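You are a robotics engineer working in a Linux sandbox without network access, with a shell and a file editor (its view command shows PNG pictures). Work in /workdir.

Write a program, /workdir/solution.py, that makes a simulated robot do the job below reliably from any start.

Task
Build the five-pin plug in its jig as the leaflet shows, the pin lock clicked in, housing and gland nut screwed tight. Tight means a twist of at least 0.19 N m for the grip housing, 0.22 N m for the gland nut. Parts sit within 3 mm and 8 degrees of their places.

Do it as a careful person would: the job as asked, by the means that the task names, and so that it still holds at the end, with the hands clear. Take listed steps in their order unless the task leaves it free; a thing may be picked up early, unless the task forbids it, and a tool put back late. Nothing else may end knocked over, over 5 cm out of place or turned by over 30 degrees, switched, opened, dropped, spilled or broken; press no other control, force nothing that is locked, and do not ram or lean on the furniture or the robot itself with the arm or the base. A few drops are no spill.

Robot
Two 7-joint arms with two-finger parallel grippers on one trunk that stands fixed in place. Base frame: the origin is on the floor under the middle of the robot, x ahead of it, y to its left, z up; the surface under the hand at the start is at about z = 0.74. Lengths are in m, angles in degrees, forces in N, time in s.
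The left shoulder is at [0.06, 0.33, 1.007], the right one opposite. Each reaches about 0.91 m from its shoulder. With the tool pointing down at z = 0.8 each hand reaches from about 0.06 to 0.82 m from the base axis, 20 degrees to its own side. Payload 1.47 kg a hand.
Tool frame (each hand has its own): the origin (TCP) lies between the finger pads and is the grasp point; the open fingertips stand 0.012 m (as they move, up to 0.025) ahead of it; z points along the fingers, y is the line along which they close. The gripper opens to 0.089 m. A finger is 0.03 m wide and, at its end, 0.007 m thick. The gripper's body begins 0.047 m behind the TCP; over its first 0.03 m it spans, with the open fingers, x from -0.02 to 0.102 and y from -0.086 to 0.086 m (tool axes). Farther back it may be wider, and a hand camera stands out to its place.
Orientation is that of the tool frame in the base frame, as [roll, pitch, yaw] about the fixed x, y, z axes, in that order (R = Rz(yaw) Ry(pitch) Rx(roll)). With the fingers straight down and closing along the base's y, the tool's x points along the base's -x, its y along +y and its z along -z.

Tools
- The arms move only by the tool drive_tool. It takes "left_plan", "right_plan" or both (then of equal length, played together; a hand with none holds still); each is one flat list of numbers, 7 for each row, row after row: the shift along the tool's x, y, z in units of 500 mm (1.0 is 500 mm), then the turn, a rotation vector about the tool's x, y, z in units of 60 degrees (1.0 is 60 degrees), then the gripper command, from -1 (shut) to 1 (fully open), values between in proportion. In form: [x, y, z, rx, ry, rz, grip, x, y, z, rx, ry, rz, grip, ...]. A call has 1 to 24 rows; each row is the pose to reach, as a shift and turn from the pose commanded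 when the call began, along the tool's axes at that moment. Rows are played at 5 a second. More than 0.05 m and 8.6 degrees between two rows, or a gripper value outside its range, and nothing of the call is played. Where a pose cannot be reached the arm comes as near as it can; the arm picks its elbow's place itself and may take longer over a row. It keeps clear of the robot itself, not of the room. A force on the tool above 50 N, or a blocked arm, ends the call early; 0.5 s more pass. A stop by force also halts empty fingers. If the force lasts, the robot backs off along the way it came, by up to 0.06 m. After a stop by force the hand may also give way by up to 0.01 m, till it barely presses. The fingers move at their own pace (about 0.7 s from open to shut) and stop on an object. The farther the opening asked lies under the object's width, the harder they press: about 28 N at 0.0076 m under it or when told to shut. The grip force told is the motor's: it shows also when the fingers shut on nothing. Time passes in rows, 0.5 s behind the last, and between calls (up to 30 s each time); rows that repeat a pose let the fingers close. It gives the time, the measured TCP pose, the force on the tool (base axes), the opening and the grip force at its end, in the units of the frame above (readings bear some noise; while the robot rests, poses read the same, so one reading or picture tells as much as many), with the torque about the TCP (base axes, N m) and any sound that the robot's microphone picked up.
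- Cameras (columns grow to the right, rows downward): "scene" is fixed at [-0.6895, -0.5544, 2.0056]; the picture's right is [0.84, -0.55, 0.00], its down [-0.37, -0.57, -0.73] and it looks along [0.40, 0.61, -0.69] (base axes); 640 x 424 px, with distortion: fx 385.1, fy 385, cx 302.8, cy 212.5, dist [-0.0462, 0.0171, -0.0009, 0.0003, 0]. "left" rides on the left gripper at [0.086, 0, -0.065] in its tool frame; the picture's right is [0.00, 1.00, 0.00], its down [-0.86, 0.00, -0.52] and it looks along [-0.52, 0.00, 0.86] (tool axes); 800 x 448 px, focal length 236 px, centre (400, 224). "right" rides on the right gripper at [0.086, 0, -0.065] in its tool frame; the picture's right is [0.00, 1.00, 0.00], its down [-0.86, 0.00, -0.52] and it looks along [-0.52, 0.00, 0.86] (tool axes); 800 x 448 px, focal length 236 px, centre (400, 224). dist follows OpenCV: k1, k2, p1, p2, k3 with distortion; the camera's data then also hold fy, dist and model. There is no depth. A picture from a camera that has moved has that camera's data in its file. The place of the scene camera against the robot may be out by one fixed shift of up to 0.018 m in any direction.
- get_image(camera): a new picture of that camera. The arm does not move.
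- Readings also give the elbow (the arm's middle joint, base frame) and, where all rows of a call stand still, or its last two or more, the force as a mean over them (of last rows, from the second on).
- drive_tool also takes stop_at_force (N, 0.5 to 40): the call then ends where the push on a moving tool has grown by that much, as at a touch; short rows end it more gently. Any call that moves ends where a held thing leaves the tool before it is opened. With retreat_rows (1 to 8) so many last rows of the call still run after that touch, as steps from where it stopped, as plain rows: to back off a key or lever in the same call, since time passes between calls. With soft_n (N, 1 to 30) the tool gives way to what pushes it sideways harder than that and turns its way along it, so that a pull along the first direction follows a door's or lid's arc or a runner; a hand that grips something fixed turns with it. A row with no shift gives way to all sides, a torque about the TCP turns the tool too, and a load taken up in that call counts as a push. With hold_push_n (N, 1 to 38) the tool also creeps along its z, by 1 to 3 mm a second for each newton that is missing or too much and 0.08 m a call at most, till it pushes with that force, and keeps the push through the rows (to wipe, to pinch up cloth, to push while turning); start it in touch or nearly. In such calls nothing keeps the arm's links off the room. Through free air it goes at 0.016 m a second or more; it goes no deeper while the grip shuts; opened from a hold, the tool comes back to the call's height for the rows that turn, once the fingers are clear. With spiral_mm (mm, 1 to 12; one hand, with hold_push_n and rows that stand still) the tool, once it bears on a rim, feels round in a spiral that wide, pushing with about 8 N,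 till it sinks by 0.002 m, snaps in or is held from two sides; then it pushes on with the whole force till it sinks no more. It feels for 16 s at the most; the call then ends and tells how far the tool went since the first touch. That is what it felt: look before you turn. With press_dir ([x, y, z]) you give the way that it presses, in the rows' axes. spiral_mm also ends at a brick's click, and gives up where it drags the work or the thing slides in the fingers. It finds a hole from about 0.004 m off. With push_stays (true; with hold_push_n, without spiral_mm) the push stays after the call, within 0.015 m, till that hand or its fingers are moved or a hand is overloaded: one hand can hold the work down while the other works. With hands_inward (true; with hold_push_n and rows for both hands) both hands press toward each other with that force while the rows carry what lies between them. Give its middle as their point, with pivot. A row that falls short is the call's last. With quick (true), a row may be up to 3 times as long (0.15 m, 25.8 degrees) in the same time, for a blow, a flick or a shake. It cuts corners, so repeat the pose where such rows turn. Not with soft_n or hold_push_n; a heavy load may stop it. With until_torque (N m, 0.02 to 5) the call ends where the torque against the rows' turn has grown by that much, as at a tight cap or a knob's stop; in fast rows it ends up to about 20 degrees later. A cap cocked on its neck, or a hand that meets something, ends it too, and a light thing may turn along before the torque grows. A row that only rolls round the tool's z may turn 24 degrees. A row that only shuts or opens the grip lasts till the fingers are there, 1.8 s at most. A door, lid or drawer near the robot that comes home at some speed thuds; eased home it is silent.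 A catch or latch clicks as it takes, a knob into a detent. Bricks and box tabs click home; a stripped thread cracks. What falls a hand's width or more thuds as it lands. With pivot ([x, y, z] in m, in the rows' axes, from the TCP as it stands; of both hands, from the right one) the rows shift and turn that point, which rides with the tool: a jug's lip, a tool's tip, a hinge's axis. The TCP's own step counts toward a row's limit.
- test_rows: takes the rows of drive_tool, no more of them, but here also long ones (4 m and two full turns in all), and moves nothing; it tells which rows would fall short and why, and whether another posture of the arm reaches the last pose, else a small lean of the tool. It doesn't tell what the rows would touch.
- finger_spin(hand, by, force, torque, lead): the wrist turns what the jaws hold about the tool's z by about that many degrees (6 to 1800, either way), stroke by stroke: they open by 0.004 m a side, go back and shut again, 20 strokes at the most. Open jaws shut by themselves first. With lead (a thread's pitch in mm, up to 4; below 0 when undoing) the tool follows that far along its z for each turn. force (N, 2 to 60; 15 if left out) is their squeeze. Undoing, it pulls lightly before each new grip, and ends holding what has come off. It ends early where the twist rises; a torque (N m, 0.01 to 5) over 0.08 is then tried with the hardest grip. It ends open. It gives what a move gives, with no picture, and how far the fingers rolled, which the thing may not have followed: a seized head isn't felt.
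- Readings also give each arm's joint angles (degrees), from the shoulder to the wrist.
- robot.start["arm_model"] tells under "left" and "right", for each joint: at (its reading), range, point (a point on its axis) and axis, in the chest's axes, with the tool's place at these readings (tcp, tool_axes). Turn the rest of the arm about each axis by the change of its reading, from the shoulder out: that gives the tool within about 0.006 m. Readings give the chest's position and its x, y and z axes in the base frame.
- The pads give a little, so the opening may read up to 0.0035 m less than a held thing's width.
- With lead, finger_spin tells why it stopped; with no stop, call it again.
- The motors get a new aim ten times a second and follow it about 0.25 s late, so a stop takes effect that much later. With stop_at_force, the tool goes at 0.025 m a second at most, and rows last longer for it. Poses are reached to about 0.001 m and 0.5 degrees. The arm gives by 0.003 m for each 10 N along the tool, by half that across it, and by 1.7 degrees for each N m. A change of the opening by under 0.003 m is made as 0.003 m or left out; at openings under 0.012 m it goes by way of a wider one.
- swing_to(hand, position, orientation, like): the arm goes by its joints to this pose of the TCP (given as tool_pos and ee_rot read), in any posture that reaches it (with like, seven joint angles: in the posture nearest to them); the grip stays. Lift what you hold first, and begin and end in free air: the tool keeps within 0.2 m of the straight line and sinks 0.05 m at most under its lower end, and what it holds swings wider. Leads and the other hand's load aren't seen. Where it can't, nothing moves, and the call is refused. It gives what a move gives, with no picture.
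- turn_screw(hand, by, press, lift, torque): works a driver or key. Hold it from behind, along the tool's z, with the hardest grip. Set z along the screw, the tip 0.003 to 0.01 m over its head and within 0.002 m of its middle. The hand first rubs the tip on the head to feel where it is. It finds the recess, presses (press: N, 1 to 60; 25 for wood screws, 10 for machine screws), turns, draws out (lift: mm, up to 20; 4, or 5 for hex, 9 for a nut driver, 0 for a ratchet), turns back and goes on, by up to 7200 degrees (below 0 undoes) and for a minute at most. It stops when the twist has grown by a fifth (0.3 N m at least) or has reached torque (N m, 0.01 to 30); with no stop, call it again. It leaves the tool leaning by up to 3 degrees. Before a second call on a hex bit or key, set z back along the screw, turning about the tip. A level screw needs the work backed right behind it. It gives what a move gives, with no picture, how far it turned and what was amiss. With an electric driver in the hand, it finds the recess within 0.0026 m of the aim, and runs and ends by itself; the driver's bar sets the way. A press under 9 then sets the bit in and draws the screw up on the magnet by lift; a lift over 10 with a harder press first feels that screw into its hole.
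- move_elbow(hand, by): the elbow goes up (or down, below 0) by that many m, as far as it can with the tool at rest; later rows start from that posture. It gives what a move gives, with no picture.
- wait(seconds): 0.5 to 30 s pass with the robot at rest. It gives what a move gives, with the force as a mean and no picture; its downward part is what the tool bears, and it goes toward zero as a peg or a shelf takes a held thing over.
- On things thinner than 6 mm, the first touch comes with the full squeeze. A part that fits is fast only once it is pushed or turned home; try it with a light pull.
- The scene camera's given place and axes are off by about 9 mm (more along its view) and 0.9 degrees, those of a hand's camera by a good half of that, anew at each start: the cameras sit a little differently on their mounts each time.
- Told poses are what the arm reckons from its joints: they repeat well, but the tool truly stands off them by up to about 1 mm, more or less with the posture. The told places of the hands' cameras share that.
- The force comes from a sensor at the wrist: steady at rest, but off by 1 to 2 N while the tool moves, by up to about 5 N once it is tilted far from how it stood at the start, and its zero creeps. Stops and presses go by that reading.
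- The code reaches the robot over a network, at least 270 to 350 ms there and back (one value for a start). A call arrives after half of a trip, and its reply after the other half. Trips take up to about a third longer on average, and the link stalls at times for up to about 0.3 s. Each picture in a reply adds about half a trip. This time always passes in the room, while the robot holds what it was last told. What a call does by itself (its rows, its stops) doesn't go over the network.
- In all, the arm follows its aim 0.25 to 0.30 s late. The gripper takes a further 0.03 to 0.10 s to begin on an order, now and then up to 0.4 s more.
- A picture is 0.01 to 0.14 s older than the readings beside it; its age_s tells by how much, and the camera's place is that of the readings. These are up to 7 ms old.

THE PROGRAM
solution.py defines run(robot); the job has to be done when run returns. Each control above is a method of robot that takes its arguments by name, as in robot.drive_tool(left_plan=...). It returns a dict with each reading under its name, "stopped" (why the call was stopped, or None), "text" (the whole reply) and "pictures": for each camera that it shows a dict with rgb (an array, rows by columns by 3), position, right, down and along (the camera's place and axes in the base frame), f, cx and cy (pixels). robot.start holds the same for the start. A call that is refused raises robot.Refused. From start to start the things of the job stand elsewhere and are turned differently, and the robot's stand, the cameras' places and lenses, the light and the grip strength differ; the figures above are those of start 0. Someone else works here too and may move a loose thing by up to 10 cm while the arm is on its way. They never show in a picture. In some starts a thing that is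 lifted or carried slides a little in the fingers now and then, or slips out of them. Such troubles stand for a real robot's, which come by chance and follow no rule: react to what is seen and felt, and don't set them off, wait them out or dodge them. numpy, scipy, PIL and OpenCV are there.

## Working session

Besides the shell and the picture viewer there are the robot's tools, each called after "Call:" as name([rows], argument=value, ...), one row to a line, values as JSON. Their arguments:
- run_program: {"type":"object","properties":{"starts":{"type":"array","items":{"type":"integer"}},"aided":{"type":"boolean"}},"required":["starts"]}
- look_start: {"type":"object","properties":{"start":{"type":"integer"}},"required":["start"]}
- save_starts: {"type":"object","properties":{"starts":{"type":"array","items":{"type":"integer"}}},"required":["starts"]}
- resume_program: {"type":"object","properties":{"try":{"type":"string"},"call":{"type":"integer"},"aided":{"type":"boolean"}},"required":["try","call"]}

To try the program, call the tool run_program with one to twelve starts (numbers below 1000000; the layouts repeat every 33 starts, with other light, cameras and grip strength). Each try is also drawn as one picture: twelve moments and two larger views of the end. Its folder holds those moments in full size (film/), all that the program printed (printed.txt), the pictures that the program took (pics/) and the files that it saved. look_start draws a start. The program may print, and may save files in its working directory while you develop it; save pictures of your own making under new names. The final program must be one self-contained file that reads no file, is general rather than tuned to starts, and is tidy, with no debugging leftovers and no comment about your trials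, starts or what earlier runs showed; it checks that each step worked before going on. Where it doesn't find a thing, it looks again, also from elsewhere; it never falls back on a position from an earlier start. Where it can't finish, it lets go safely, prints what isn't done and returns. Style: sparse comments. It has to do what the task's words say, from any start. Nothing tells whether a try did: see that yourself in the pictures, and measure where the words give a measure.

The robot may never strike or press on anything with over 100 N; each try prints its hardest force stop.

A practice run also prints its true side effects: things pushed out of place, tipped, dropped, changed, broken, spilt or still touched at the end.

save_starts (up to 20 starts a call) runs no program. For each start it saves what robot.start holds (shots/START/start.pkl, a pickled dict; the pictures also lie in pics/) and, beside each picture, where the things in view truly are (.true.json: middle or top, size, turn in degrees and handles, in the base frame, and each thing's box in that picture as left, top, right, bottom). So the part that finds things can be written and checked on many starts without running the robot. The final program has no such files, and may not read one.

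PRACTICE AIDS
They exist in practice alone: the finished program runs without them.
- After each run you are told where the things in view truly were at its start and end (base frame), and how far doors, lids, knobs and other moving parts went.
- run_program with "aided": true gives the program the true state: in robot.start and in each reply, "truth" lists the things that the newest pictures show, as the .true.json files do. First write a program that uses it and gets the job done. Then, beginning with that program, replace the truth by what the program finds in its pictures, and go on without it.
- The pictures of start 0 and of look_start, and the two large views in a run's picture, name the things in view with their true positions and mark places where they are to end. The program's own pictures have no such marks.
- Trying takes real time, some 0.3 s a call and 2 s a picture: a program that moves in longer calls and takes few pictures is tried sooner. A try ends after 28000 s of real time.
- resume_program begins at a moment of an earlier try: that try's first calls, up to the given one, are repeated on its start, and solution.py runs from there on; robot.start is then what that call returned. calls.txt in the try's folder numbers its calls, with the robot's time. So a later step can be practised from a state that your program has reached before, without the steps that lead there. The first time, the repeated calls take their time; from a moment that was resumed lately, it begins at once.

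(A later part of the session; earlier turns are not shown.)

```bash
cd /workdir; ls; wc -l src/*.py; cat src/a_geometry.py src/b_shapes.py
```

```text
__pycache__
ba.py
cover.py
cover2.py
dev.py
devrun.py
devstate.py
edit.py
ev.sh
exp1.py
exp2.py
geo.py
hook.py
lab.py
lg.sh
mont.py
offl.py
pics
runs
shots
show.py
solution.py
src
start0
t1.py
t2.py
t3.py
t4.py
t5.py
t6.py
t7.py
t8.py
v
  138 src/a_geometry.py
  118 src/b_shapes.py
  283 src/c_vision.py
  238 src/d_arm.py
  131 src/e_plan.py
  528 src/f_job.py
 1436 total
"""Builds the five-pin plug in its jig. Lengths are in mm, angles in degrees, forces in N.

A "way" is a tool pose (x, y, z, yaw, pitch, roll); without roll the fingers close along a level line.
A part's frame has its origin at the foot, z along the axis and x toward the rib or green mark.
"""
import heapq
import itertools
from contextlib import suppress
from functools import partial

import cv2
import numpy as np
from scipy.optimize import least_squares
from scipy.spatial.transform import Rotation

TABLE = 740.0
UP = np.array([0, 0, 1.0])


class Trouble(Exception):
    pass


# ---------------------------------------------------------------- geometry

def turn(x=0.0, y=0.0, z=0.0):
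    return Rotation.from_rotvec([x, y, z], degrees=True).as_matrix()


def rotation_of(axes):
    return Rotation.from_matrix(axes).as_rotvec(degrees=True)


def frame(axes=np.eye(3), origin=(0, 0, 0)):
    pose = np.eye(4)
    pose[:3, :3], pose[:3, 3] = axes, origin
    return pose


def apply(pose, points):
    return points @ pose[:3, :3].T + pose[:3, 3]


def unapply(pose, points):
    return (points - pose[:3, 3]) @ pose[:3, :3]


def unit(v):
    return v / np.maximum(np.linalg.norm(v, axis=-1, keepdims=True), 1e-9)


def wrap(angle):
    return (angle + 180) % 360 - 180


def bearing(v):
    return np.degrees(np.arctan2(v[..., 1], v[..., 0]))


def heading(angle):
    a = np.radians(angle)
    return np.stack([np.cos(a), np.sin(a), 0 * a], -1)


def tilt_of(pose):
    return np.degrees(np.arccos(np.clip(pose[2, 2], -1, 1)))


def ways_at(points, yaw=0.0, pitch=0.0, roll=0.0):
    return np.stack(np.broadcast_arrays(*np.moveaxis(np.asarray(points, float), -1, 0), yaw, pitch, roll), -1)


def tool_axes(yaw, pitch=0.0, roll=0.0):
    """At yaw 0 the camera is on the robot's side and a positive pitch points the fingers away from it."""
    yaw, pitch, roll = np.broadcast_arrays(yaw, pitch, roll)
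    ahead, a, b = heading(yaw), np.radians(pitch)[..., None], np.radians(roll)[..., None]
    up = np.cos(b) * UP - np.sin(b) * heading(yaw + 90)
    x, z = -np.cos(a) * ahead - np.sin(a) * up, np.sin(a) * ahead - np.cos(a) * up
    return np.stack([x, np.cross(z, x), z], -1)


def axes_of(ways):
    return tool_axes(*np.moveaxis(ways[..., 3:], -1, 0))


def tool_frame(way):
    return frame(axes_of(way), way[:3])


def raised(ways, height):
    """Higher by that much, square to the line along which the fingers close."""
    return ways - height * ways_at(tool_axes(ways[..., 3], 0, ways[..., 5])[..., 2])


def between(a, b, step, swing):
    """Ways from a to b, without a."""
    count = max(np.linalg.norm((b - a)[:3]) / step, np.linalg.norm((b - a)[3:]) / swing)
    return np.linspace(a, b, int(count) + 2)[1:]


def box_distance(points, low, high):
    gap = np.maximum(np.subtract(low, points), points - high)
    return np.linalg.norm(np.maximum(gap, 0), axis=-1) + np.minimum(gap.max(-1), 0)


def box_points(low, high, step):
    ticks = [np.linspace(a, b, int(abs(b - a) / step) + 2) for a, b in zip(low, high)]
    points = np.stack(np.meshgrid(*ticks), -1).reshape(-1, 3)
    return points[((points == low) | (points == high)).any(1)]


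def circle(radius, z, count=24, centre=(0, 0, 0)):
    return radius * heading((np.arange(count) + 0.5) * 360 / count) + z * UP + centre


# ---------------------------------------------------------------- the hand

def fingertip(opening):
    """How far the fingertips stand ahead of the TCP."""
    return float(np.interp(opening, [22, 45, 67, 89], [24.5, 22.5, 18.5, 12.2]))


def finger_boxes(opening):
    tip, y = fingertip(opening), opening / 2
    knuckle, level = np.interp(opening, [0, 44, 89], [52, 72, 86]), np.interp(opening, [0, 44, 89], [-34, -42, -47])
    boxes = [((-15, y, tip - 5), (15, y + 8, tip)), ((-15, y, tip - 45), (15, y + 14, tip - 5)),
             ((-8, y, level), (8, (y + 14 + knuckle) / 2, tip - 42)), ((-8, y, -90), (8, knuckle, level))]
    return boxes + [((a[0], -b[1], a[2]), (b[0], -a[1], b[2])) for a, b in boxes]


HAND_BOXES = [((-20, -52, -85), (20, 52, -43)), ((-38, -48, -190), (38, 48, -85)),
              ((-58, -16, -118), (-38, 16, -82)), ((80, -22, -100), (110, 22, -60)),
              ((38, -16, -130), (95, 16, -88))]
BODY_POINTS = np.vstack([box_points(*box, 22) for box in HAND_BOXES] + [circle(65, z, 10) for z in (-195, -240, -285)])


def hand_points(opening):
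    return np.vstack([box_points(*box, 8 if box[1][0] > 10 else 18) for box in finger_boxes(opening)] + [BODY_POINTS])


# ---------------------------------------------------------------- the things

class Shape:
    """A turned body: (radius, height) outlines, further visible circles and lines, and how it is gripped.

    rests: tilts at which it can lie; zones: heights between which the pads can take it, the first for
    putting it into the plug; low: how near its foot the fingers may come then.
    """

    def __init__(self, name, colour, outer, inner=(), holes=(), lines=(), rests=(0,), zones=((0, 0),), low=0):
        self.name, self.colour, self.rests, self.low = name, colour, rests, low
        self.zone, *self.other_zones = zones
        self.outer, self.inner = np.array(outer, float), np.array(inner, float).reshape(-1, 2)
        self.holes, self.lines = holes, lines
        self.radius, self.height = self.outer.max(0)
        self.middle = UP * self.height / 2
        self.rings = np.array([circle(r, z) for r, z in self.outer])
        heights = np.r_[self.outer[:, 1], np.arange(5, self.height, 9)]
        self.skin = np.vstack([circle(self.radius_at(z), z, 14) for z in heights])

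    def radius_at(self, z):
        return np.interp(z, self.outer[:, 1] + 1e-3 * np.arange(len(self.outer)), self.outer[:, 0])

    def distance(self, points):
        r, z = np.hypot(points[..., 0], points[..., 1]), points[..., 2]
        best = np.full(r.shape, np.inf)
        for (r0, z0), (r1, z1) in zip(self.outer, self.outer[1:]):
            if z1 > z0:
                out, over = r - np.interp(z, [z0, z1], [r0, r1]), np.maximum(z0 - z, z - z1)
                gap = np.hypot(np.maximum(out, 0), np.maximum(over, 0)) + np.minimum(np.maximum(out, over), 0)
                best = np.minimum(best, gap)
        return best

    def contains(self, points):
        r, z = np.hypot(points[..., 0], points[..., 1]), points[..., 2]
        bore = np.interp(z, self.inner[:, 1], self.inner[:, 0], 0, 0) if len(self.inner) else 0
        return (z > 0.05) & (z < self.height - 0.05) & (r < self.radius_at(z) - 0.1) & (r > bore + 0.1)

    def resting(self, middle, tilt=0.0, toward=0.0):
        axes = turn(z=toward) @ turn(y=tilt)
        origin = np.r_[middle[:2], 0] - axes @ self.middle
        origin[2] = TABLE - (self.outer[:, 1] * axes[2, 2] - self.outer[:, 0] * abs(np.sin(np.radians(tilt)))).min()
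        return frame(axes, origin)

    def edges(self, eye, keyed):
        """Points and directions of the edges that show from eye."""
        rims = [(r, z, np.zeros(3)) for r, z in np.vstack([self.outer, self.inner])] + list(self.holes if keyed else ())
        points, along = [], []
        for r, z, centre in rims:
            ring = circle(1, 0, int(np.clip(2.5 * r, 14, 60)))
            points.append(centre + r * ring + z * UP)
            along.append(np.cross(UP, ring))
        lines = list(self.lines if keyed else ())
        for (r0, z0), (r1, z1) in zip(self.outer, self.outer[1:]):
            if z1 - z0 > 4:
                cosine = (r0 + (r1 - r0) * (eye[2] - z0) / (z1 - z0)) / max(np.hypot(*eye[:2]), 1e-6)
                for sign in (-1, 1) if abs(cosine) < 1 else ():
                    out = heading(bearing(eye) + sign * np.degrees(np.arccos(cosine)))
                    lines.append((r0 * out + z0 * UP, r1 * out + z1 * UP))
        for a, b in lines:
            run = np.linspace(a, b, int(np.linalg.norm(np.subtract(a, b)) / 3) + 3)[1:-1]
            points.append(run)
            along.append(np.tile(unit(np.subtract(b, a)), (len(run), 1)))
        points, along = np.vstack(points), np.vstack(along)
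        rays = points[:, None] + unit(eye - points)[:, None] * np.geomspace(1.2, 110, 45)[:, None]
        shown = ~self.contains(rays).any(1)
        return points[shown], along[shown]


def rectangle(x, y, z):
    corners = [np.array(c, float) for c in ((x, y, z), (-x, y, z), (-x, -y, z), (x, -y, z))]
    return list(zip(corners, corners[1:] + corners[:1]))


PIN_CIRCLE = 15 * heading(72.0 * np.arange(5))
JIG = Shape('jig', 'dark', [(45.5, 12), (45.5, 34)], [(32.3, 12), (32.3, 32.5), (33.8, 34)], lines=rectangle(55, 65, 12))
SHELL = Shape('front shell', 'red', [(31.5, 0), (31.5, 50), (26.3, 50), (26.3, 68)], [(24, 58), (24, 68)],
              holes=[(4.7, 58, c) for c in PIN_CIRCLE[1:]] + [(5.3, 58, PIN_CIRCLE[0]), (8, 58, PIN_CIRCLE[0])],
              rests=(0, 90, 180), zones=((32, 49.5), (2, 20), (51, 68)), low=31)
EARTH = Shape('earth pin', 'brass', [(3.5, 0), (3.5, 55), (7.5, 55), (7.5, 57.5), (6, 57.5), (6, 79)], [(4, 62), (4, 79)],
              rests=(86,), zones=((64, 79), (25, 50), (2, 25)), low=48)
PIN = Shape('brass pin', 'brass', [(2.5, 0), (2.5, 50), (6.25, 50), (6.25, 52.5), (5, 52.5), (5, 74)], [(2.7, 60), (2.7, 74)],
            rests=(86,), zones=((59, 74), (25, 45), (2, 25)), low=44)
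LOCK = Shape('pin lock', 'dark', [(23.8, 0), (23.8, 5), (6, 5), (6, 39)],
             holes=[(5.2, 5, c) for c in PIN_CIRCLE[1:]] + [(6.4, 5, PIN_CIRCLE[0]), (8.6, 5, PIN_CIRCLE[0])],
             rests=(0, 117.6), zones=((14, 39),), low=23)
HOUSING = Shape('grip housing', 'white', [(30.6, 0), (30.6, 30), (25.1, 42), (22.7, 78), (16.4, 85.4), (16.4, 105)],
                [(27.7, 0), (27.7, 20), (12.7, 85), (12.7, 105)], rests=(99.4, 0, 180), zones=((52, 78), (4, 29), (87, 105)), low=30)
SEAL = Shape('cord seal', 'dark', [(12, 0), (12, 20.5)], [(6.3, 0), (6.3, 20.5)], rests=(0, 90), zones=((3, 20.5),), low=10.5)
RING = Shape('clamp ring', 'brass', [(15.6, 0), (15.6, 14)], [(13.5, 0), (12.3, 1.4), (12.3, 14)], rests=(0, 90), zones=((3, 14),), low=2)
NUT = Shape('gland nut', 'red', [(21, 0), (21, 26.5), (17, 32)], [(17, 0), (17, 26), (9.25, 28), (9.25, 32)],
            rests=(0, 90, 180), zones=((4, 26),), low=3)


class Bench:
    """What the hands have to keep clear of; things holds the pose of each part that is known and not in a hand."""

    def __init__(self, jig, rack, leaflet):
        self.jig, self.rack, self.leaflet = jig, rack, leaflet
        self.things = {}

    def clearance(self, ways, body, skip=None):
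        """For each way, the least distance of the body's points from all but the table."""
        points = body @ axes_of(ways).transpose(0, 2, 1) + ways[:, None, :3]
        sheet = unapply(self.leaflet, points)
        face = sheet @ unit(np.array([-265.0, 0, 140]))
        gaps = np.maximum(box_distance(sheet, (0, -212, -50), (195, 212, 267)), face)
        blocks = [(self.jig, 90, lambda p: np.minimum(JIG.distance(p), box_distance(p, (-55, -65, 0), (55, 65, 12)))),
                  (self.rack, 105, lambda p: np.minimum(box_distance(p, (-14, -78, 0), (14, 78, 36)),
                                                        box_distance(p, (-20, -98, 0), (20, 98, 8))))]
        blocks += [(pose, np.hypot(part.shape.radius, part.shape.height), part.shape.distance)
                   for part, pose in self.things.items() if part is not skip]
        for pose, size, distance in blocks:
            near = ((points - pose[:3, 3]) ** 2).sum(-1) < (size + 25) ** 2
            gaps[near] = np.minimum(gaps[near], distance(unapply(pose, points[near])))
        return gaps.min(1), points[..., 2].min(1) - TABLE
```

```bash
cd /workdir; cat src/c_vision.py
```

```text
# ---------------------------------------------------------------- seeing

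class View:
    """A hand camera's picture, with its colours scaled to the teal of the bench."""

    def __init__(self, arm, picture, tool, opening):
        self.arm, self.tool, self.opening = arm, tool, opening
        self.focal, self.centre = picture['f'], np.array([picture['cx'], picture['cy']]) - 0.5
        image = cv2.GaussianBlur(np.asarray(picture['rgb'], np.float32), (0, 0), 0.6) + 1
        r, g, b = image.transpose(2, 0, 1)
        teal = (g > 1.4 * r) & (b > 1.25 * r) & (b > 0.75 * g) & (b < 1.35 * g) & (g > 50)
        if teal.sum() > 5000:
            arm.gain = np.float32([60, 135, 130]) / np.median(image[teal], axis=0)
        self.image = image * arm.gain
        r, g, b = self.image.transpose(2, 0, 1)
        self.teal = (r < 0.6 * g) & (b > 0.78 * g)
        self.green = np.clip(1.2 - (np.maximum(r, 1.3 * b) + 5) / g, 0, 0.3) / 0.3
        red = (r > 1.3 * g) & (b > 0.62 * g)
        brass = (b < 0.72 * g) & ~red
        plain = ~(self.teal | red | brass)
        black = ((g < 42) & ~red) | (self.green > 0.9)
        self.masks = {'red': [red], 'brass': [brass], 'white': [plain & (g > 100), plain & (g > 145)],
                      'dark': [black | (plain & (g < 95) & (r < 1.1 * g)), black | (plain & (g < 68) & (r < 1.1 * g))]}
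        self.renew()

    def renew(self):
        self.camera, self.solids = self.tool @ self.arm.mount, {}
        hand = np.zeros(self.teal.shape, np.uint8)
        for low, high in finger_boxes(self.opening) + HAND_BOXES[:1]:
            corners = self.project(apply(self.tool, box_points(np.add(low, -1), np.add(high, 1), 500)))
            cv2.fillConvexPoly(hand, cv2.convexHull(corners.astype(np.int32)), 1)
        self.free = hand == 0

    def project(self, points):
        q = unapply(self.camera, points)
        return q[..., :2] / np.maximum(q[..., 2:], 5) * self.focal + self.centre

    def on_level(self, pixel, z):
        ray = self.camera[:3, :3] @ np.r_[(pixel - self.centre) / self.focal, 1]
        return self.camera[:3, 3] + ray * (z - self.camera[2, 3]) / min(ray[2], -0.05)

    def sample(self, mask, points):
        """What a mask says where these points appear; nothing outside the picture."""
        u, v = np.moveaxis(np.round(self.project(points)).astype(int), -1, 0)
        inside = (u >= 3) & (u < mask.shape[1] - 3) & (v >= 3) & (v < mask.shape[0] - 3)
        return mask[v * inside, u * inside] * inside

    def patches(self, colour):
        """The masks of a colour, tidied and with their holes filled, each with its outlines."""
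        if colour not in self.solids:
            self.solids[colour] = []
            for mask in self.masks[colour]:
                mask = (mask & self.free).astype(np.uint8)
                if colour != 'brass':
                    mask = cv2.morphologyEx(mask, cv2.MORPH_OPEN, np.ones((3, 3)))
                mask = cv2.morphologyEx(mask, cv2.MORPH_CLOSE, np.ones((3, 3)))
                outlines = cv2.findContours(mask, cv2.RETR_EXTERNAL, cv2.CHAIN_APPROX_NONE)[0]
                cv2.drawContours(mask, outlines, -1, 1, -1)
                self.solids[colour].append((mask > 0, outlines))
        return self.solids[colour]

    def silhouette(self, shape, pose):
        rings = self.project(apply(pose, shape.rings))
        low, high = rings.min((0, 1)), rings.max((0, 1))
        if max(high - low) > 400 or min(high) < 0 or (low > self.free.shape[::-1]).any():
            return None, None
        corner = low.astype(int) - 20
        patch = np.zeros((high.astype(int) + 20 - corner)[::-1], np.uint8)
        rings = np.round((rings - corner) * 8).astype(np.int32)
        for i in range(len(rings) - 1):
            cv2.fillConvexPoly(patch, cv2.convexHull(rings[i:i + 2].reshape(-1, 2)), 1, shift=3)
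        return patch, corner

    def hide(self, shape, pose):
        patch, corner = self.silhouette(shape, pose)
        if patch is not None:
            self.free &= ~window(cv2.dilate(patch, np.ones((7, 7))) > 0, -corner, self.free.shape)

    def overlap(self, shape, pose):
        """How well the outline meets a patch of the part's colour (0 to 1), or None if it is out of sight."""
        patch, corner = self.silhouette(shape, pose)
        if patch is None:
            return None
        body = (patch > 0) & window(self.free, corner, patch.shape)
        if body.sum() < 0.75 * patch.sum():
            return None
        near = cv2.distanceTransform(1 - patch, cv2.DIST_L2, 3) < 2 + 0.2 * np.sqrt(patch.sum())
        masks = [window(mask, corner, patch.shape) for mask, _ in self.patches(shape.colour)]
        return max((body & mask).sum() / (body | (mask & near)).sum() for mask in masks)

    def coloured(self, shape, pose, floor):
        """The share of a part's near side, above floor, that shows its colour."""
        facing = unit(shape.skin[:, :2]) @ unit(unapply(pose, self.camera[:3, 3])[:2]) > 0.5
        points = apply(pose, shape.skin[facing] * [0.9, 0.9, 0.9] + 0.1 * shape.middle)
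        points = points[self.sample(self.free, points) & (points[:, 2] > floor)]
        return self.sample(self.masks[shape.colour][0], points).sum() / max(len(points), 1)

    def banded(self, pose):
        """How green an upright pin is where the earth pin has its band."""
        band = apply(pose, np.outer(np.linspace(63, 72, 8), UP)) + 5.5 * heading(bearing(self.camera[:3, 3] - pose[:3, 3]))
        return self.sample(np.clip(self.image[..., 1] / self.image[..., 0] - 1.3, 0, 0.7), band).mean()

    def guesses(self, shape, near=None):
        """A resting pose for every patch that could be this part."""
        found = []
        for outline in itertools.chain(*(outlines for _, outlines in self.patches(shape.colour))):
            moments = cv2.moments(outline)
            area = moments['m00']
            for tilt in shape.rests if area > 25 else ():
                level = apply(shape.resting([0, 0], tilt), shape.middle)[2]
                spot = self.on_level(np.array([moments['m10'], moments['m01']]) / area, level)
                if not on_bench(spot) or (near is not None and np.hypot(*(spot - near)[:2]) > 130):
                    continue
                patch, _ = self.silhouette(shape, shape.resting(spot, tilt))
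                if patch is None or not 0.35 < area / patch.sum() < 2.2:
                    continue

                def match(toward):
                    pose = shape.resting(spot, tilt, toward)
                    patch, corner = self.silhouette(shape, pose)
                    if patch is not None:
                        pose[:3, 3] += spot - self.on_level(np.argwhere(patch).mean(0)[::-1] + corner, level)
                    return self.overlap(shape, pose) or 0, toward, pose

                best = max(map(match, range(0, 360, 20) if tilt % 180 else [0]), key=first)
                if tilt % 180 and best[0] > 0.3:
                    best = max(map(match, best[1] + np.arange(-12, 13, 4)), key=first)
                if best[0] > 0.45:
                    found.append(best[2])
        return found

    def measure(self, shape, pose, reach, floor):
        """Points of the part, each with the nearest strong edge in the picture: its pixel, normal and strength."""
        points, along = shape.edges(unapply(pose, self.camera[:3, 3]), keyed=tilt_of(pose) < 45)
        keep = self.sample(self.free, apply(pose, points)) & (apply(pose, points)[:, 2] > floor)
        points, along = points[keep], along[keep]
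        if len(points) == 0:
            return points, points[:, :2], points[:, :2], points[:, 0]
        pixels = self.project(apply(pose, points))
        tangent = unit(self.project(apply(pose, points + 0.1 * along)) - pixels)
        normal = tangent[:, ::-1] * [-1, 1]
        steps = np.arange(-reach - 1, reach + 1.01, 0.5)
        lines = pixels[:, None] + steps[:, None] * normal[:, None]
        profile = sum(cv2.remap(self.image, (lines + k * tangent[:, None]).astype(np.float32), None, cv2.INTER_CUBIC)
                      for k in (-1, 0, 1)) / 3
        slope = np.linalg.norm(profile[:, 2:] - profile[:, :-2], axis=2)
        before, here, after, steps = slope[:, :-2], slope[:, 1:-1], slope[:, 2:], steps[2:-2]
        score = here * ((here >= after) & (here > before)) * np.exp(-0.5 * (steps / reach) ** 2)
        best = np.arange(len(points)), score.argmax(1)
        offset = steps[best[1]] + 0.25 * (before - after)[best] / np.minimum((before - 2 * here + after)[best], -1e-3)
        strength = here[best] * (score[best] > 0)
        return points, pixels + np.clip(offset, -reach, reach)[:, None] * normal, normal, strength


def first(row):
    return row[0]


def second(row):
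    return row[1]


def window(mask, corner, size):
    out = np.zeros(size, bool)
    (u, v), (u0, v0) = corner, np.maximum(corner, 0)
    part = mask[v0:max(v + size[0], 0), u0:max(u + size[1], 0)]
    out[v0 - v:v0 - v + part.shape[0], u0 - u:u0 - u + part.shape[1]] = part
    return out


def on_bench(point):
    return 220 < point[0] < 1000 and abs(point[1]) < 750


def locate(views, shape, near=None):
    """Resting poses of a part with their scores over all views, the best first."""
    ranked = []
    for pose in itertools.chain(*(view.guesses(shape, near) for view in views)):
        scores = sorted((s for s in (view.overlap(shape, pose) for view in views) if s is not None), reverse=True)
        ranked.append((0.5 * np.mean(scores) + 0.5 * np.mean(scores[:3]) - 0.1 / len(scores), pose))
    return sorted(ranked, key=first, reverse=True)


ON_TABLE = (10, 10, 0.7, 0.5, 0.5, 10)
AFLOAT = (10, 10, 10, 1, 1, 10)


def fit(views, shape, pose, spread=ON_TABLE, reaches=(4, 3, 2, 1.5), axes=np.eye(3), floor=0, pivot=None):
    """Moves a pose till its edges meet those in the pictures; gives it with the share of edges met.

    spread is how far it may be off along and about the axes; edges below floor are left out.
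    """
    start, pivot = pose, apply(pose, shape.middle) if pivot is None else pivot
    prior, change = np.diag(1 / np.array(spread, float) ** 2), np.zeros(6)
    for reach in reaches:
        edges = [view.measure(shape, pose, reach, floor) for view in views]
        for step in range(4):
            matrix, pull, met = prior.copy(), prior @ change, []
            for view, (points, pixels, normal, strength) in zip(views, edges):
                world = apply(pose, points)
                q = unapply(view.camera, world)
                error = ((view.project(world) - pixels) * normal).sum(1)
                slope = np.c_[normal, -(normal * q[:, :2]).sum(1) / q[:, 2]] * view.focal / q[:, 2:]
                lever = slope @ view.camera[:3, :3].T
                rows = np.hstack([lever @ axes, np.radians(np.cross(world - pivot, lever)) @ axes])
                scale = max(0.35, reach / (3 + step))
                weight = np.clip(strength / 8 - 0.4, 0, 1) / (1 + (error / scale) ** 2) * 300 / max(len(points), 60)
                matrix += rows.T @ (rows * weight[:, None])
                pull += rows.T @ (error * weight)
                met.append((strength > 4) & (abs(error) < 0.8))
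            change -= np.linalg.solve(matrix, pull)
            spin = turn(*axes @ change[3:])
            pose = frame(spin, pivot - spin @ pivot + axes @ change[:3]) @ start
    met = np.concatenate(met)
    return pose, met.mean() if len(met) > 15 else 0.0


def solve_mount(told, sights, jig):
    """The camera's mount and the jig's pose that agree best with the sights: pairs of a view and the jig as it shows it."""
    pairs = [(view.tool, np.linalg.inv(view.camera) @ seen) for view, seen in sights]

    def poses(x):
        return told @ frame(turn(*x[3:6]), x[:3]), frame(turn(z=x[9]) @ jig[:3, :3], jig[:3, 3] + x[6:9])

    def errors(x):
        mount, place = poses(x)
        rows = [x[:6] / [4, 4, 8, 0.6, 0.6, 0.6], [(place[2, 3] - TABLE) / 0.7]]
        for tool, seen in pairs:
            pose, doubt = tool @ mount @ seen, 0.5 * max(1, np.linalg.norm(seen[:3, 3]) / 200) ** 2
            rows.append((apply(pose, 25 * UP) - apply(place, 25 * UP)) / doubt)
            rows.append(rotation_of(pose[:3, :3] @ place[:3, :3].T) / [1, 1, 0.4] / doubt)
        return np.concatenate(rows)

    return poses(least_squares(errors, np.zeros(10), loss='soft_l1', f_scale=2).x)


def onto_brass(views, poses, span):
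    """The level shift that lays upright pins best on the brass in the pictures, and how much of them it covers."""
    ticks = np.arange(-span, span + 0.1, 0.5)
    shifts = np.stack(np.meshgrid(ticks, ticks, [0]), -1).reshape(-1, 1, 3)
    points = np.vstack([apply(pose, np.outer(np.linspace(42, 74, 9), UP)) for pose in poses])
    cover = np.mean([view.sample(cv2.GaussianBlur(np.float32(view.masks['brass'][0] | (view.green > 0.5)), (0, 0), 2.5),
                                 points + shifts).mean(1) for view in views], axis=0)
    return shifts[cover.argmax(), 0], cover.max()


def key_turned(views, pose, height):
    """The pose turned about its axis so that x points at the green ring, and how green that is."""
    angles = np.arange(0, 360, 2.0)
    rings = apply(pose, 15 * heading(angles)[:, None] + circle(7.2, height, 20))
    share = sum(view.sample(view.green, rings).mean(1) for view in views) / len(views)
    return pose @ frame(turn(z=bearing((share ** 4) @ heading(angles)))), share.max()


class BenchMap:
    """Where the bare teal top shows, seen from above."""
    CELL = 4.0

    def __init__(self, views):
        x, y = np.meshgrid(np.arange(220, 1060, self.CELL), np.arange(-760, 760, self.CELL), indexing='ij')
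        self.grid = np.stack([x, y, np.full_like(x, TABLE)], -1)
        seen = sum(view.sample(view.free, self.grid).astype(float) for view in views)
        bare = sum(view.sample(view.free & view.teal, self.grid).astype(float) for view in views)
        self.bare = np.minimum(2 * bare / np.maximum(seen, 1), 1).astype(np.float32)
        self.seen = seen > 0

    def footprint(self, depth, width, open_back=False):
        """The pose of the best covered rectangle with bare top around it, and how well it stands out."""
        half = int(max(depth, width) / 2 / self.CELL) + 10
        offsets = np.stack(np.mgrid[-half:half + 1, -half:half + 1], -1) * self.CELL
        found = []
        for angle in np.arange(-30, 31, 1.5):
            x, y = np.moveaxis(offsets @ turn(z=angle)[:2, :2], -1, 0)
            out = np.maximum(abs(x) - depth / 2, abs(y) - width / 2)
            inside, rim = (out <= 0) & (out > -24), (out > 0) & (out < 14)
            if open_back:
                rim &= x < depth / 2
            score = cv2.filter2D(self.bare, -1, (rim / rim.sum() - inside / inside.sum()).astype(np.float32))
            best = np.unravel_index(score.argmax(), score.shape)
            found.append((score[best], frame(turn(z=angle), self.grid[best])))
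        return max(found, key=first)[::-1]
```

```bash
cd /workdir; cat src/d_arm.py src/e_plan.py
```

```text
# ---------------------------------------------------------------- moving

class Link:
    """The robot and its latest readings."""

    def __init__(self, robot):
        self.robot, self.state, self.snapped = robot, robot.start, False

    def call(self, control, **arguments):
        try:
            reply = getattr(self.robot, control)(**arguments)
        except self.robot.Refused as refusal:
            raise Trouble(f'{control} was refused: {refusal}')
        if 'left_tool_pos' in reply:
            self.state = reply
        self.snapped |= 'snap' in (reply.get('heard') or '')
        return reply


class Arm:
    STRETCH = 644.0

    def __init__(self, link, side):
        self.link, self.side, self.sign = link, side, 1 if side == 'left' else -1
        start = link.robot.start
        self.shoulder = 1000 * (np.array(start['chest position']) + start['arm_model'][side]['point'][0])
        self.told_mount = frame(turn(y=-31.15) @ turn(z=90), (86, 0, -64.1))
        self.mount, self.offsets, self.gain = self.told_mount, [], np.ones(3, np.float32)
        self.asked, self.load, self.parked = 88.7, None, False
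        self.aim = self.pose

    def read(self, name):
        return np.array(self.link.state[f'{self.side}_{name}'], float)

    @property
    def opening(self):
        return 1000 * float(self.read('width'))

    @property
    def pose(self):
        return frame(Rotation.from_euler('xyz', self.read('ee_rot'), degrees=True).as_matrix(), 1000 * self.read('tool_pos'))

    @property
    def way(self):
        pose = self.pose
        yaw, roll, pitch = Rotation.from_matrix(pose[:3, :3] @ tool_axes(0.0).T).as_euler('ZXY', degrees=True)
        way = ways_at(pose[:3, 3], yaw, -pitch, roll if abs(roll) > 2 else 0)
        way[3] += 360 * np.round((self.sign * self.read('joint angles')[6] - self.posture(way)[3]) / 360)
        return way

    def posture(self, ways):
        """With the elbow up: the shoulder-to-wrist distance and the angles of the three wrist joints."""
        axes = axes_of(ways)
        x, z = axes[..., 0], axes[..., 2]
        flange = ways[..., :3] - 247 * z - self.shoulder
        forearm = unit(flange)
        for _ in range(5):
            out = unit(forearm - (forearm * z).sum(-1, keepdims=True) * z)
            wrist = flange - 76 * out
            stretch = np.linalg.norm(wrist, axis=-1)
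            inner = np.arccos(np.clip((stretch ** 2 + 351.2 ** 2 - 297.7 ** 2) / (702.4 * stretch), -1, 1))
            rise = (np.arcsin(wrist[..., 2] / stretch) - inner - np.radians(12.75))[..., None]
            forearm = np.cos(rise) * heading(bearing(wrist)) + np.sin(rise) * UP
        twist = np.degrees(np.arccos(np.clip((unit(np.cross(forearm, z)) * heading(bearing(wrist) + 90)).sum(-1), -1, 1)))
        bend = np.degrees(np.arccos(np.clip((forearm * z).sum(-1), -1, 1)))
        roll = np.degrees(np.arctan2((np.cross(x, out) * z).sum(-1), (x * out).sum(-1)))
        plain = ways[..., 3] - bearing(wrist) + 180
        return stretch, twist, bend, plain + wrap(roll - plain)

    def unwound(self, ways):
        """The same poses, with the yaw at which the last joint is within half a turn."""
        return ways - ways_at((0, 0, 0), 360 * np.round(self.posture(ways)[3] / 360))

    def strain(self, ways):
        """Grows toward 1 as the arm nears one of its limits."""
        stretch, twist, bend, roll = self.posture(ways)
        return np.max([1 + (stretch - self.STRETCH) / 25, 1 + (twist - 115) / 40, 1 + (20 - bend) / 15, 1 + (bend - 140) / 30,
                       1 + (abs(roll) - 167) / 20, 1 + (260 - stretch) / 50, 0 * roll], axis=0)

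    def body(self):
        points = hand_points(self.opening)
        return points if self.load is None else np.vstack([points, apply(self.load[1], self.load[0].shape.skin)])

    def reckon(self, slack):
        """Keeps the pose from which rows count (the last one asked for) in line with the readings."""
        pose = self.pose
        swing, shift = rotation_of(self.aim[:3, :3] @ pose[:3, :3].T), self.aim[:3, 3] - pose[:3, 3]
        if abs(shift).max() > 4 or abs(swing).max() > 2:
            slack = 0
        self.aim = frame(turn(*np.clip(swing, -slack / 2, slack / 2)) @ pose[:3, :3], pose[:3, 3] + np.clip(shift, -slack, slack))

    def drive(self, poses, **options):
        """Plays rows; true if a touch ended them as asked."""
        rows = []
        for step in np.linalg.inv(self.aim) @ poses:
            rows += [*step[:3, 3] / 500, *rotation_of(step[:3, :3]) / 60, self.asked / 44.35 - 1]
        reason = self.link.call('drive_tool', **{self.side + '_plan': list(map(float, rows))}, **options)['stopped'] or ''
        line, self.aim = unit(poses[-1][:3, 3] - self.aim[:3, 3]), poses[-1].copy()
        if reason:
            self.aim[:3, 3] += line * (line @ (self.pose[:3, 3] - self.aim[:3, 3]))
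        self.reckon(4)
        if self.load is not None and ('left the tool' in reason or not self.holds()):
            part = self.load[0]
            self.release(self.opening + 10)
            raise Trouble(f'the {part.name} slipped out of the fingers')
        if reason and 'asked' not in reason and 'left the tool' not in reason:
            raise Trouble(f'the {self.side} hand was stopped: {reason}')
        return 'asked' in reason

    def stay(self, count, **options):
        return self.drive([self.aim] * count, **options)

    def holds(self):
        return self.opening > 5 and self.read('grip_force') > 1.5

    def grip(self, opening):
        self.asked = float(np.clip(opening, 0, 88.7))
        self.stay(2)

    def release(self, opening):
        self.load = None
        self.grip(opening)

    def line(self, goal, step=35):
        ways = between(self.way, goal, step, 7.5)
        for part in np.array_split(ways, (len(ways) - 1) // 20 + 1):
            self.drive([tool_frame(way) for way in part])
            self.reckon(0.7)
            if self.miss(part[-1]) > 30:
                raise Trouble(f'the {self.side} arm does not reach its goal')

    def miss(self, goal):
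        error = self.way - goal
        return max(abs(error[:3]).max(), 1.5 * abs(wrap(error[3:])).max())

    def go(self, goal, within=2.0, step=35):
        """A straight move, corrected till the tool is there."""
        for attempt in range(4):
            if self.miss(goal) < within and (attempt or within > 1):
                return
            self.line(goal, step)
        if self.miss(goal) > within + 1.5:
            raise Trouble(f'the {self.side} arm does not reach its goal')

    def withdraw(self, distance):
        way = self.way
        self.go(way - distance * ways_at(axes_of(way)[:, 2]), 3.0, 15)

    def spin(self, angle, lead, torque):
        """Screws what stands between the jaws; true if it took the torque."""
        reason = self.link.call('finger_spin', hand=self.side, by=angle, lead=lead, torque=torque)['stopped'] or ''
        self.asked = self.opening
        self.reckon(0)
        return 'torque asked for' in reason

    def feel(self, goal, force, step=3.0):
        """A slow straight move that ends at a touch; true if there was one."""
        start = self.way
        ways = between(np.where(abs(goal - start) < 1, goal, start), goal, step, 3)
        return any(self.drive([tool_frame(way) for way in part], stop_at_force=force)
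                   for part in np.array_split(ways, (len(ways) - 1) // 22 + 1))

    def waypoints(self, start, goal, many):
        """Poses above and behind the two ends; if many, also beside them."""
        nodes, top = [start, goal], max(start[2], goal[2])
        for end in (start, goal):
            heights = [top + lift for lift in (-40, 0, 30, 65, 110, 170)] + [end[2] + lift for lift in (15, 40, 80) if many]
            inward = bearing(self.shoulder - end[:3])
            moves = [(0, 0), (70, 0), (170, 0)] + list(itertools.product((60, 140), (-90, -50, 50, 90))) * many
            for z, (back, swing) in itertools.product(heights, moves):
                place = np.r_[end[:2], z] + back * heading(inward + swing)
                nodes += [ways_at(place, *end[3:])] + [ways_at(place, end[3])] * int(abs(end[4:]).max() > 12)
        return np.array(nodes)

    def route(self, goal, bench, many=False):
        """The shortest clear path to the goal by way of some waypoints."""
        start, body = self.way, self.body()
        nodes = self.waypoints(start, goal, many)
        gaps, heights = bench.clearance(nodes, body)
        margin, headroom = min(12, gaps[:2].min() - 1), min(20, heights[:2].min() - 1)
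        strains = self.strain(nodes)
        usable = np.flatnonzero((gaps > margin) & (heights > headroom) & (strains <= 1))
        lengths = np.linalg.norm((nodes[:, None] - nodes) * [1, 1, 1, 0.6, 0.6, 0.6], axis=-1)

        def clear(a, b):
            ways = between(nodes[a], nodes[b], 10, 5)
            if self.strain(ways).max() > max(1.1, strains[a] + 0.05):
                return False
            gap, height = bench.clearance(ways, body)
            away = np.minimum(*(np.hypot(*(ways - end)[:, :2].T) for end in (start, goal)))
            wanted = np.minimum(margin + away / 3, 12), np.minimum(headroom + away, 20 if self.load else 80)
            return (gap > wanted[0]).all() and (height > wanted[1]).all()

        queue, done = [(0.0, 0.0, [0])], set()
        while queue:
            _, cost, path = heapq.heappop(queue)
            here = path[-1]
            if here in done or (len(path) > 1 and not clear(*path[-2:])):
                continue
            if here == 1:
                return nodes[path[1:]]
            done.add(here)
            for other in set(usable) - done:
                total = cost + lengths[here, other] + 25
                heapq.heappush(queue, (total + lengths[other, 1], total, path + [other]))
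        if not many:
            return self.route(goal, bench, True)
        raise Trouble(f'no clear path for the {self.side} hand')

    def travel(self, goal, bench, within=2.0):
        self.parked = False
        for way in self.route(goal, bench):
            self.go(way, 5.0)
        self.go(goal, within)

    def park(self, bench=None):
        """Out to the side, with the elbow up and the wrist unwound."""
        if self.parked:
            return
        way = self.unwound(ways_at((360, 580 * self.sign, 1050), 180 + 40 * self.sign))
        if bench is not None:
            self.travel(way, bench, 5.0)
        if bench is None or abs(self.read('joint angles')[[2, 4]]).max() > 25:
            self.link.call('swing_to', hand=self.side, position=list(way[:3] / 1000), orientation=[180, 0, 40 * self.sign],
                           like=[-40, 0, 0, 110, 0, 70, 0])
            self.reckon(0)
        self.parked = True

    def look(self):
        """A picture; the camera's told place gives the tool's pose more finely than the readings do."""
        picture = self.link.call('get_image', camera=self.side)['pictures'][self.side]
        axes = Rotation.from_matrix(np.array([picture['right'], picture['down'], picture['along']]).T).as_matrix()
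        tool = frame(axes, 1000 * np.array(picture['position'])) @ np.linalg.inv(self.told_mount)
        self.offsets.append(self.pose[:3, 3] - tool[:3, 3])
        tool[:3, 3] += np.median(self.offsets[:12], axis=0)
        return View(self, picture, tool, self.opening)


# ---------------------------------------------------------------- choosing poses

YAWS = np.arange(0, 360, 10.0)
HOVER = 45.0


class Grasp:
    """A way at which an arm takes a part; taken is the point of the part's axis between the pads."""

    def __init__(self, arm, way, width, taken, cost):
        self.arm, self.way, self.width, self.taken, self.cost = arm, way, width, taken, cost


def opening_for(width):
    return min(width + (10 if width < 20 else 14), 88.7)


class Goal:
    """Where a part's foot is to go. With a key its x (if lying, its axis) has to point that way; lift is the room needed above."""

    def __init__(self, foot, key=None, tilt=0.0, lift=25.0, pitch_limit=72.0):
        self.foot, self.key, self.tilt, self.lift, self.pitch_limit = foot, key, tilt, lift, pitch_limit

    def ways(self, held, yaws=YAWS):
        """The ways that bring a part, held like this, to the goal."""
        upright, ways = np.degrees(np.arctan2(-held[0, 2], -held[2, 2])), []
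        for pitch in {wrap(upright - self.tilt), wrap(upright + self.tilt)}:
            if self.key is not None:
                yaws = [self.key - bearing(tool_axes(0, pitch) @ held[:3, 2 if self.tilt else 0])]
            ways.append(ways_at(self.foot - tool_axes(yaws, pitch) @ held[:3, 3], yaws, pitch))
        return np.vstack(ways)

    def way_near(self, held, near):
        way = min(self.ways(held, [near[3]]), key=lambda way: abs(wrap(way[4] - near[4])))
        way[3] = near[3] + wrap(way[3] - near[3])
        return way


def rate(arm, ways, body, bench, lifts, skip=None, least=2.5):
    """A cost for coming down to each way from above; infinite where reach or room is wanting."""
    strain = np.max([arm.strain(raised(ways, lift)) for lift in lifts], axis=0)
    cost = np.where(strain <= 1, 8 * strain ** 2 + 0.01 * abs(arm.posture(ways)[3]), np.inf)
    gap = np.full(len(ways), 20.0)
    for lift in lifts:
        alive = np.flatnonzero(np.isfinite(cost) & (gap > least))
        gap[alive] = np.minimum(gap[alive], bench.clearance(raised(ways[alive], lift), body, skip)[0])
    lowest = (axes_of(ways)[:, 2] @ BODY_POINTS.T).min(1) + ways[:, 2] - TABLE
    return np.where((gap > least) & (lowest > 10), cost + 0.08 * (20 - gap) ** 2, np.inf)


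def grasp_ways(shape, pose, zone, low):
    """The ways at which the pads take enough of a zone without reaching below low, with a cost for each, and its width."""
    axis, lying = pose[:3, 2], 30 < tilt_of(pose) < 150
    heights = np.linspace(max(zone[0], low + 1), zone[1], 30)
    width, length = 2 * shape.radius_at(heights).max(), np.ptp(heights)
    choices = YAWS, np.arange(-45, 46, 5), [0], [0]
    if lying:
        choices = bearing(axis) + np.array([0, 180]), np.arange(-70, 71, 5), (0, 8, -8, 16, -16, 25, -25), (0, 7, 14, -12)
    yaws, pitches, rolls, slides = np.array(list(itertools.product(*choices))).T
    axes, up, tip = tool_axes(yaws, pitches, rolls), -tool_axes(yaws, 0, rolls)[..., 2], fingertip(width)
    places = apply(pose, np.outer(heights.mean() + slides, UP)) - axes[..., 2] * (tip - min(length / 2, 13))
    corners = axes @ (np.array(list(itertools.product((-1, 1), (-1, 1), [1]))) * [15, width / 2 + 14, tip]).T
    places += np.maximum(low - (places - pose[:3, 3]) @ axis - (axis @ corners).min(1), 0)[:, None] * axis
    places += up / up[:, 2:] * np.maximum(TABLE + 2 - places[:, 2] - corners[:, 2].min(1), 0)[:, None]
    core = (apply(pose, np.outer(heights, UP)) - places[:, None]) @ axes
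    taken = ((abs(core[..., 0]) < 15) & (core[..., 2] < tip)).mean(1) * length
    x, y, z = np.moveaxis((apply(pose, shape.skin) - places[:, None]) @ axes, -1, 0)
    in_the_way = ((abs(x) < 16) & (z < tip + 1) & (abs(y) > width / 2 + 2.5)) | ((abs(x) < 24) & (z < -38))
    usable = (taken > 4) & ~in_the_way.any(1)
    if shape is SHELL and not lying:
        usable &= abs(axes[..., 1] @ pose[:3, 0]) < 0.75
    cost = np.maximum(10 - taken, 0) + 0.1 * abs(pitches) + 1.0 * abs(rolls) + 0.8 * abs(slides)
    cost += 0 if lying else 0.5 * np.maximum(abs(pitches) - 30, 0)
    order = [i for i in np.argsort(cost) if usable[i]]
    return ways_at(places, yaws, pitches, rolls)[order], cost[order], width


def choose_grasp(arms, bench, part, pose, goal, final=False):
    """The best grasp with which some hand can take a part and bring it to the goal (final: in the plug), or None."""
    shape, best = part.shape, Grasp(None, None, None, None, np.inf)
    low = shape.low if final else -99 if goal.tilt else 2
    for zone in [shape.zone] + ([] if final else shape.other_zones):
        all_ways, fitness, width = grasp_ways(shape, pose, zone, low)
        fitness, known = fitness + 15 * (zone != shape.zone), {}
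        for start, arm in itertools.product(range(0, len(fitness), 120), arms):
            if fitness[start] >= best.cost:
                break
            ways = arm.unwound(all_ways[start:start + 120])
            costs = fitness[start:start + 120] + rate(arm, ways, hand_points(opening_for(width)), bench, (0, 20, HOVER), part)
            for cost, way in sorted(zip(costs, ways), key=first):
                if cost >= best.cost:
                    break
                held = np.linalg.inv(tool_frame(way)) @ pose
                kind = arm, *np.round(held[[0, 2], 2], 1), *way[3 if goal.key is not None else 4:]
                if kind not in known:
                    there, more = choose_place(arm, bench, part, held, width, goal)
                    known[kind] = more + (1.0 if final else 0.1) * abs(there[4])
                if cost + known[kind] < best.cost:
                    best = Grasp(arm, way, width, UP * np.mean(zone), cost + known[kind])
    return best if best.arm else None


def choose_place(arm, bench, part, held, width, goal):
    ways = arm.unwound(goal.ways(held))
    costs, alive = np.full(len(ways), np.inf), abs(ways[:, 4]) <= goal.pitch_limit
    costs[alive] = rate(arm, ways[alive], hand_points(width + 12), bench, (0, goal.lift), part, least=0.5)
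    costs += 0.01 * abs(ways[:, 3] - arm.way[3]) if arm.load else 0
    return ways[costs.argmin()], costs.min()


def viewpoint(arm, bench, point, yaws, skip=None, pitch=0.0, distance=90.0):
    """A way from which the camera has a clear, close view of a point, as near as can be to one of the yaws."""
    all_yaws, pitches = np.array(list(itertools.product(YAWS, (-20, -10, 0, 10, 20, 30)))).T
    aim = np.array([8, 0, distance])
    ways = arm.unwound(ways_at(point - tool_axes(all_yaws, pitches) @ aim, all_yaws, pitches))
    sight = np.linspace(arm.mount[:3, 3], aim, 12)[:-2]
    costs = rate(arm, ways, np.vstack([hand_points(arm.opening), sight]), bench, (0,), skip, least=8)
    costs += 0.3 * abs(wrap(all_yaws[:, None] - yaws)).min(1) + 0.3 * abs(pitches - pitch)
    costs += 0.02 * abs(ways[:, 3] - arm.way[3]) + 0.02 * abs(ways[:, 3] - np.mean(yaws))
    if not np.isfinite(costs.min()):
        raise Trouble(f'the {arm.side} hand has no place to look from')
    return ways[costs.argmin()]


def search_pattern(step):
    """Rounds of offsets along the tool's level x and y and about z, the likeliest first."""
    near = [(0, 0, 0), (1, 0, 0), (-1, 0, 0), (0, 1, 0), (0, -1, 0)]
    far = [(0, 0, 0)] + [(*(0.6 + 0.45 * i ** 0.5) * heading(137.5 * i)[:2], (2, -2, 0)[i % 3]) for i in range(14)]
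    return [np.array(offsets) * [step, step, 1] for offsets in (near, far[:8], far[:1] + far[8:])]
```

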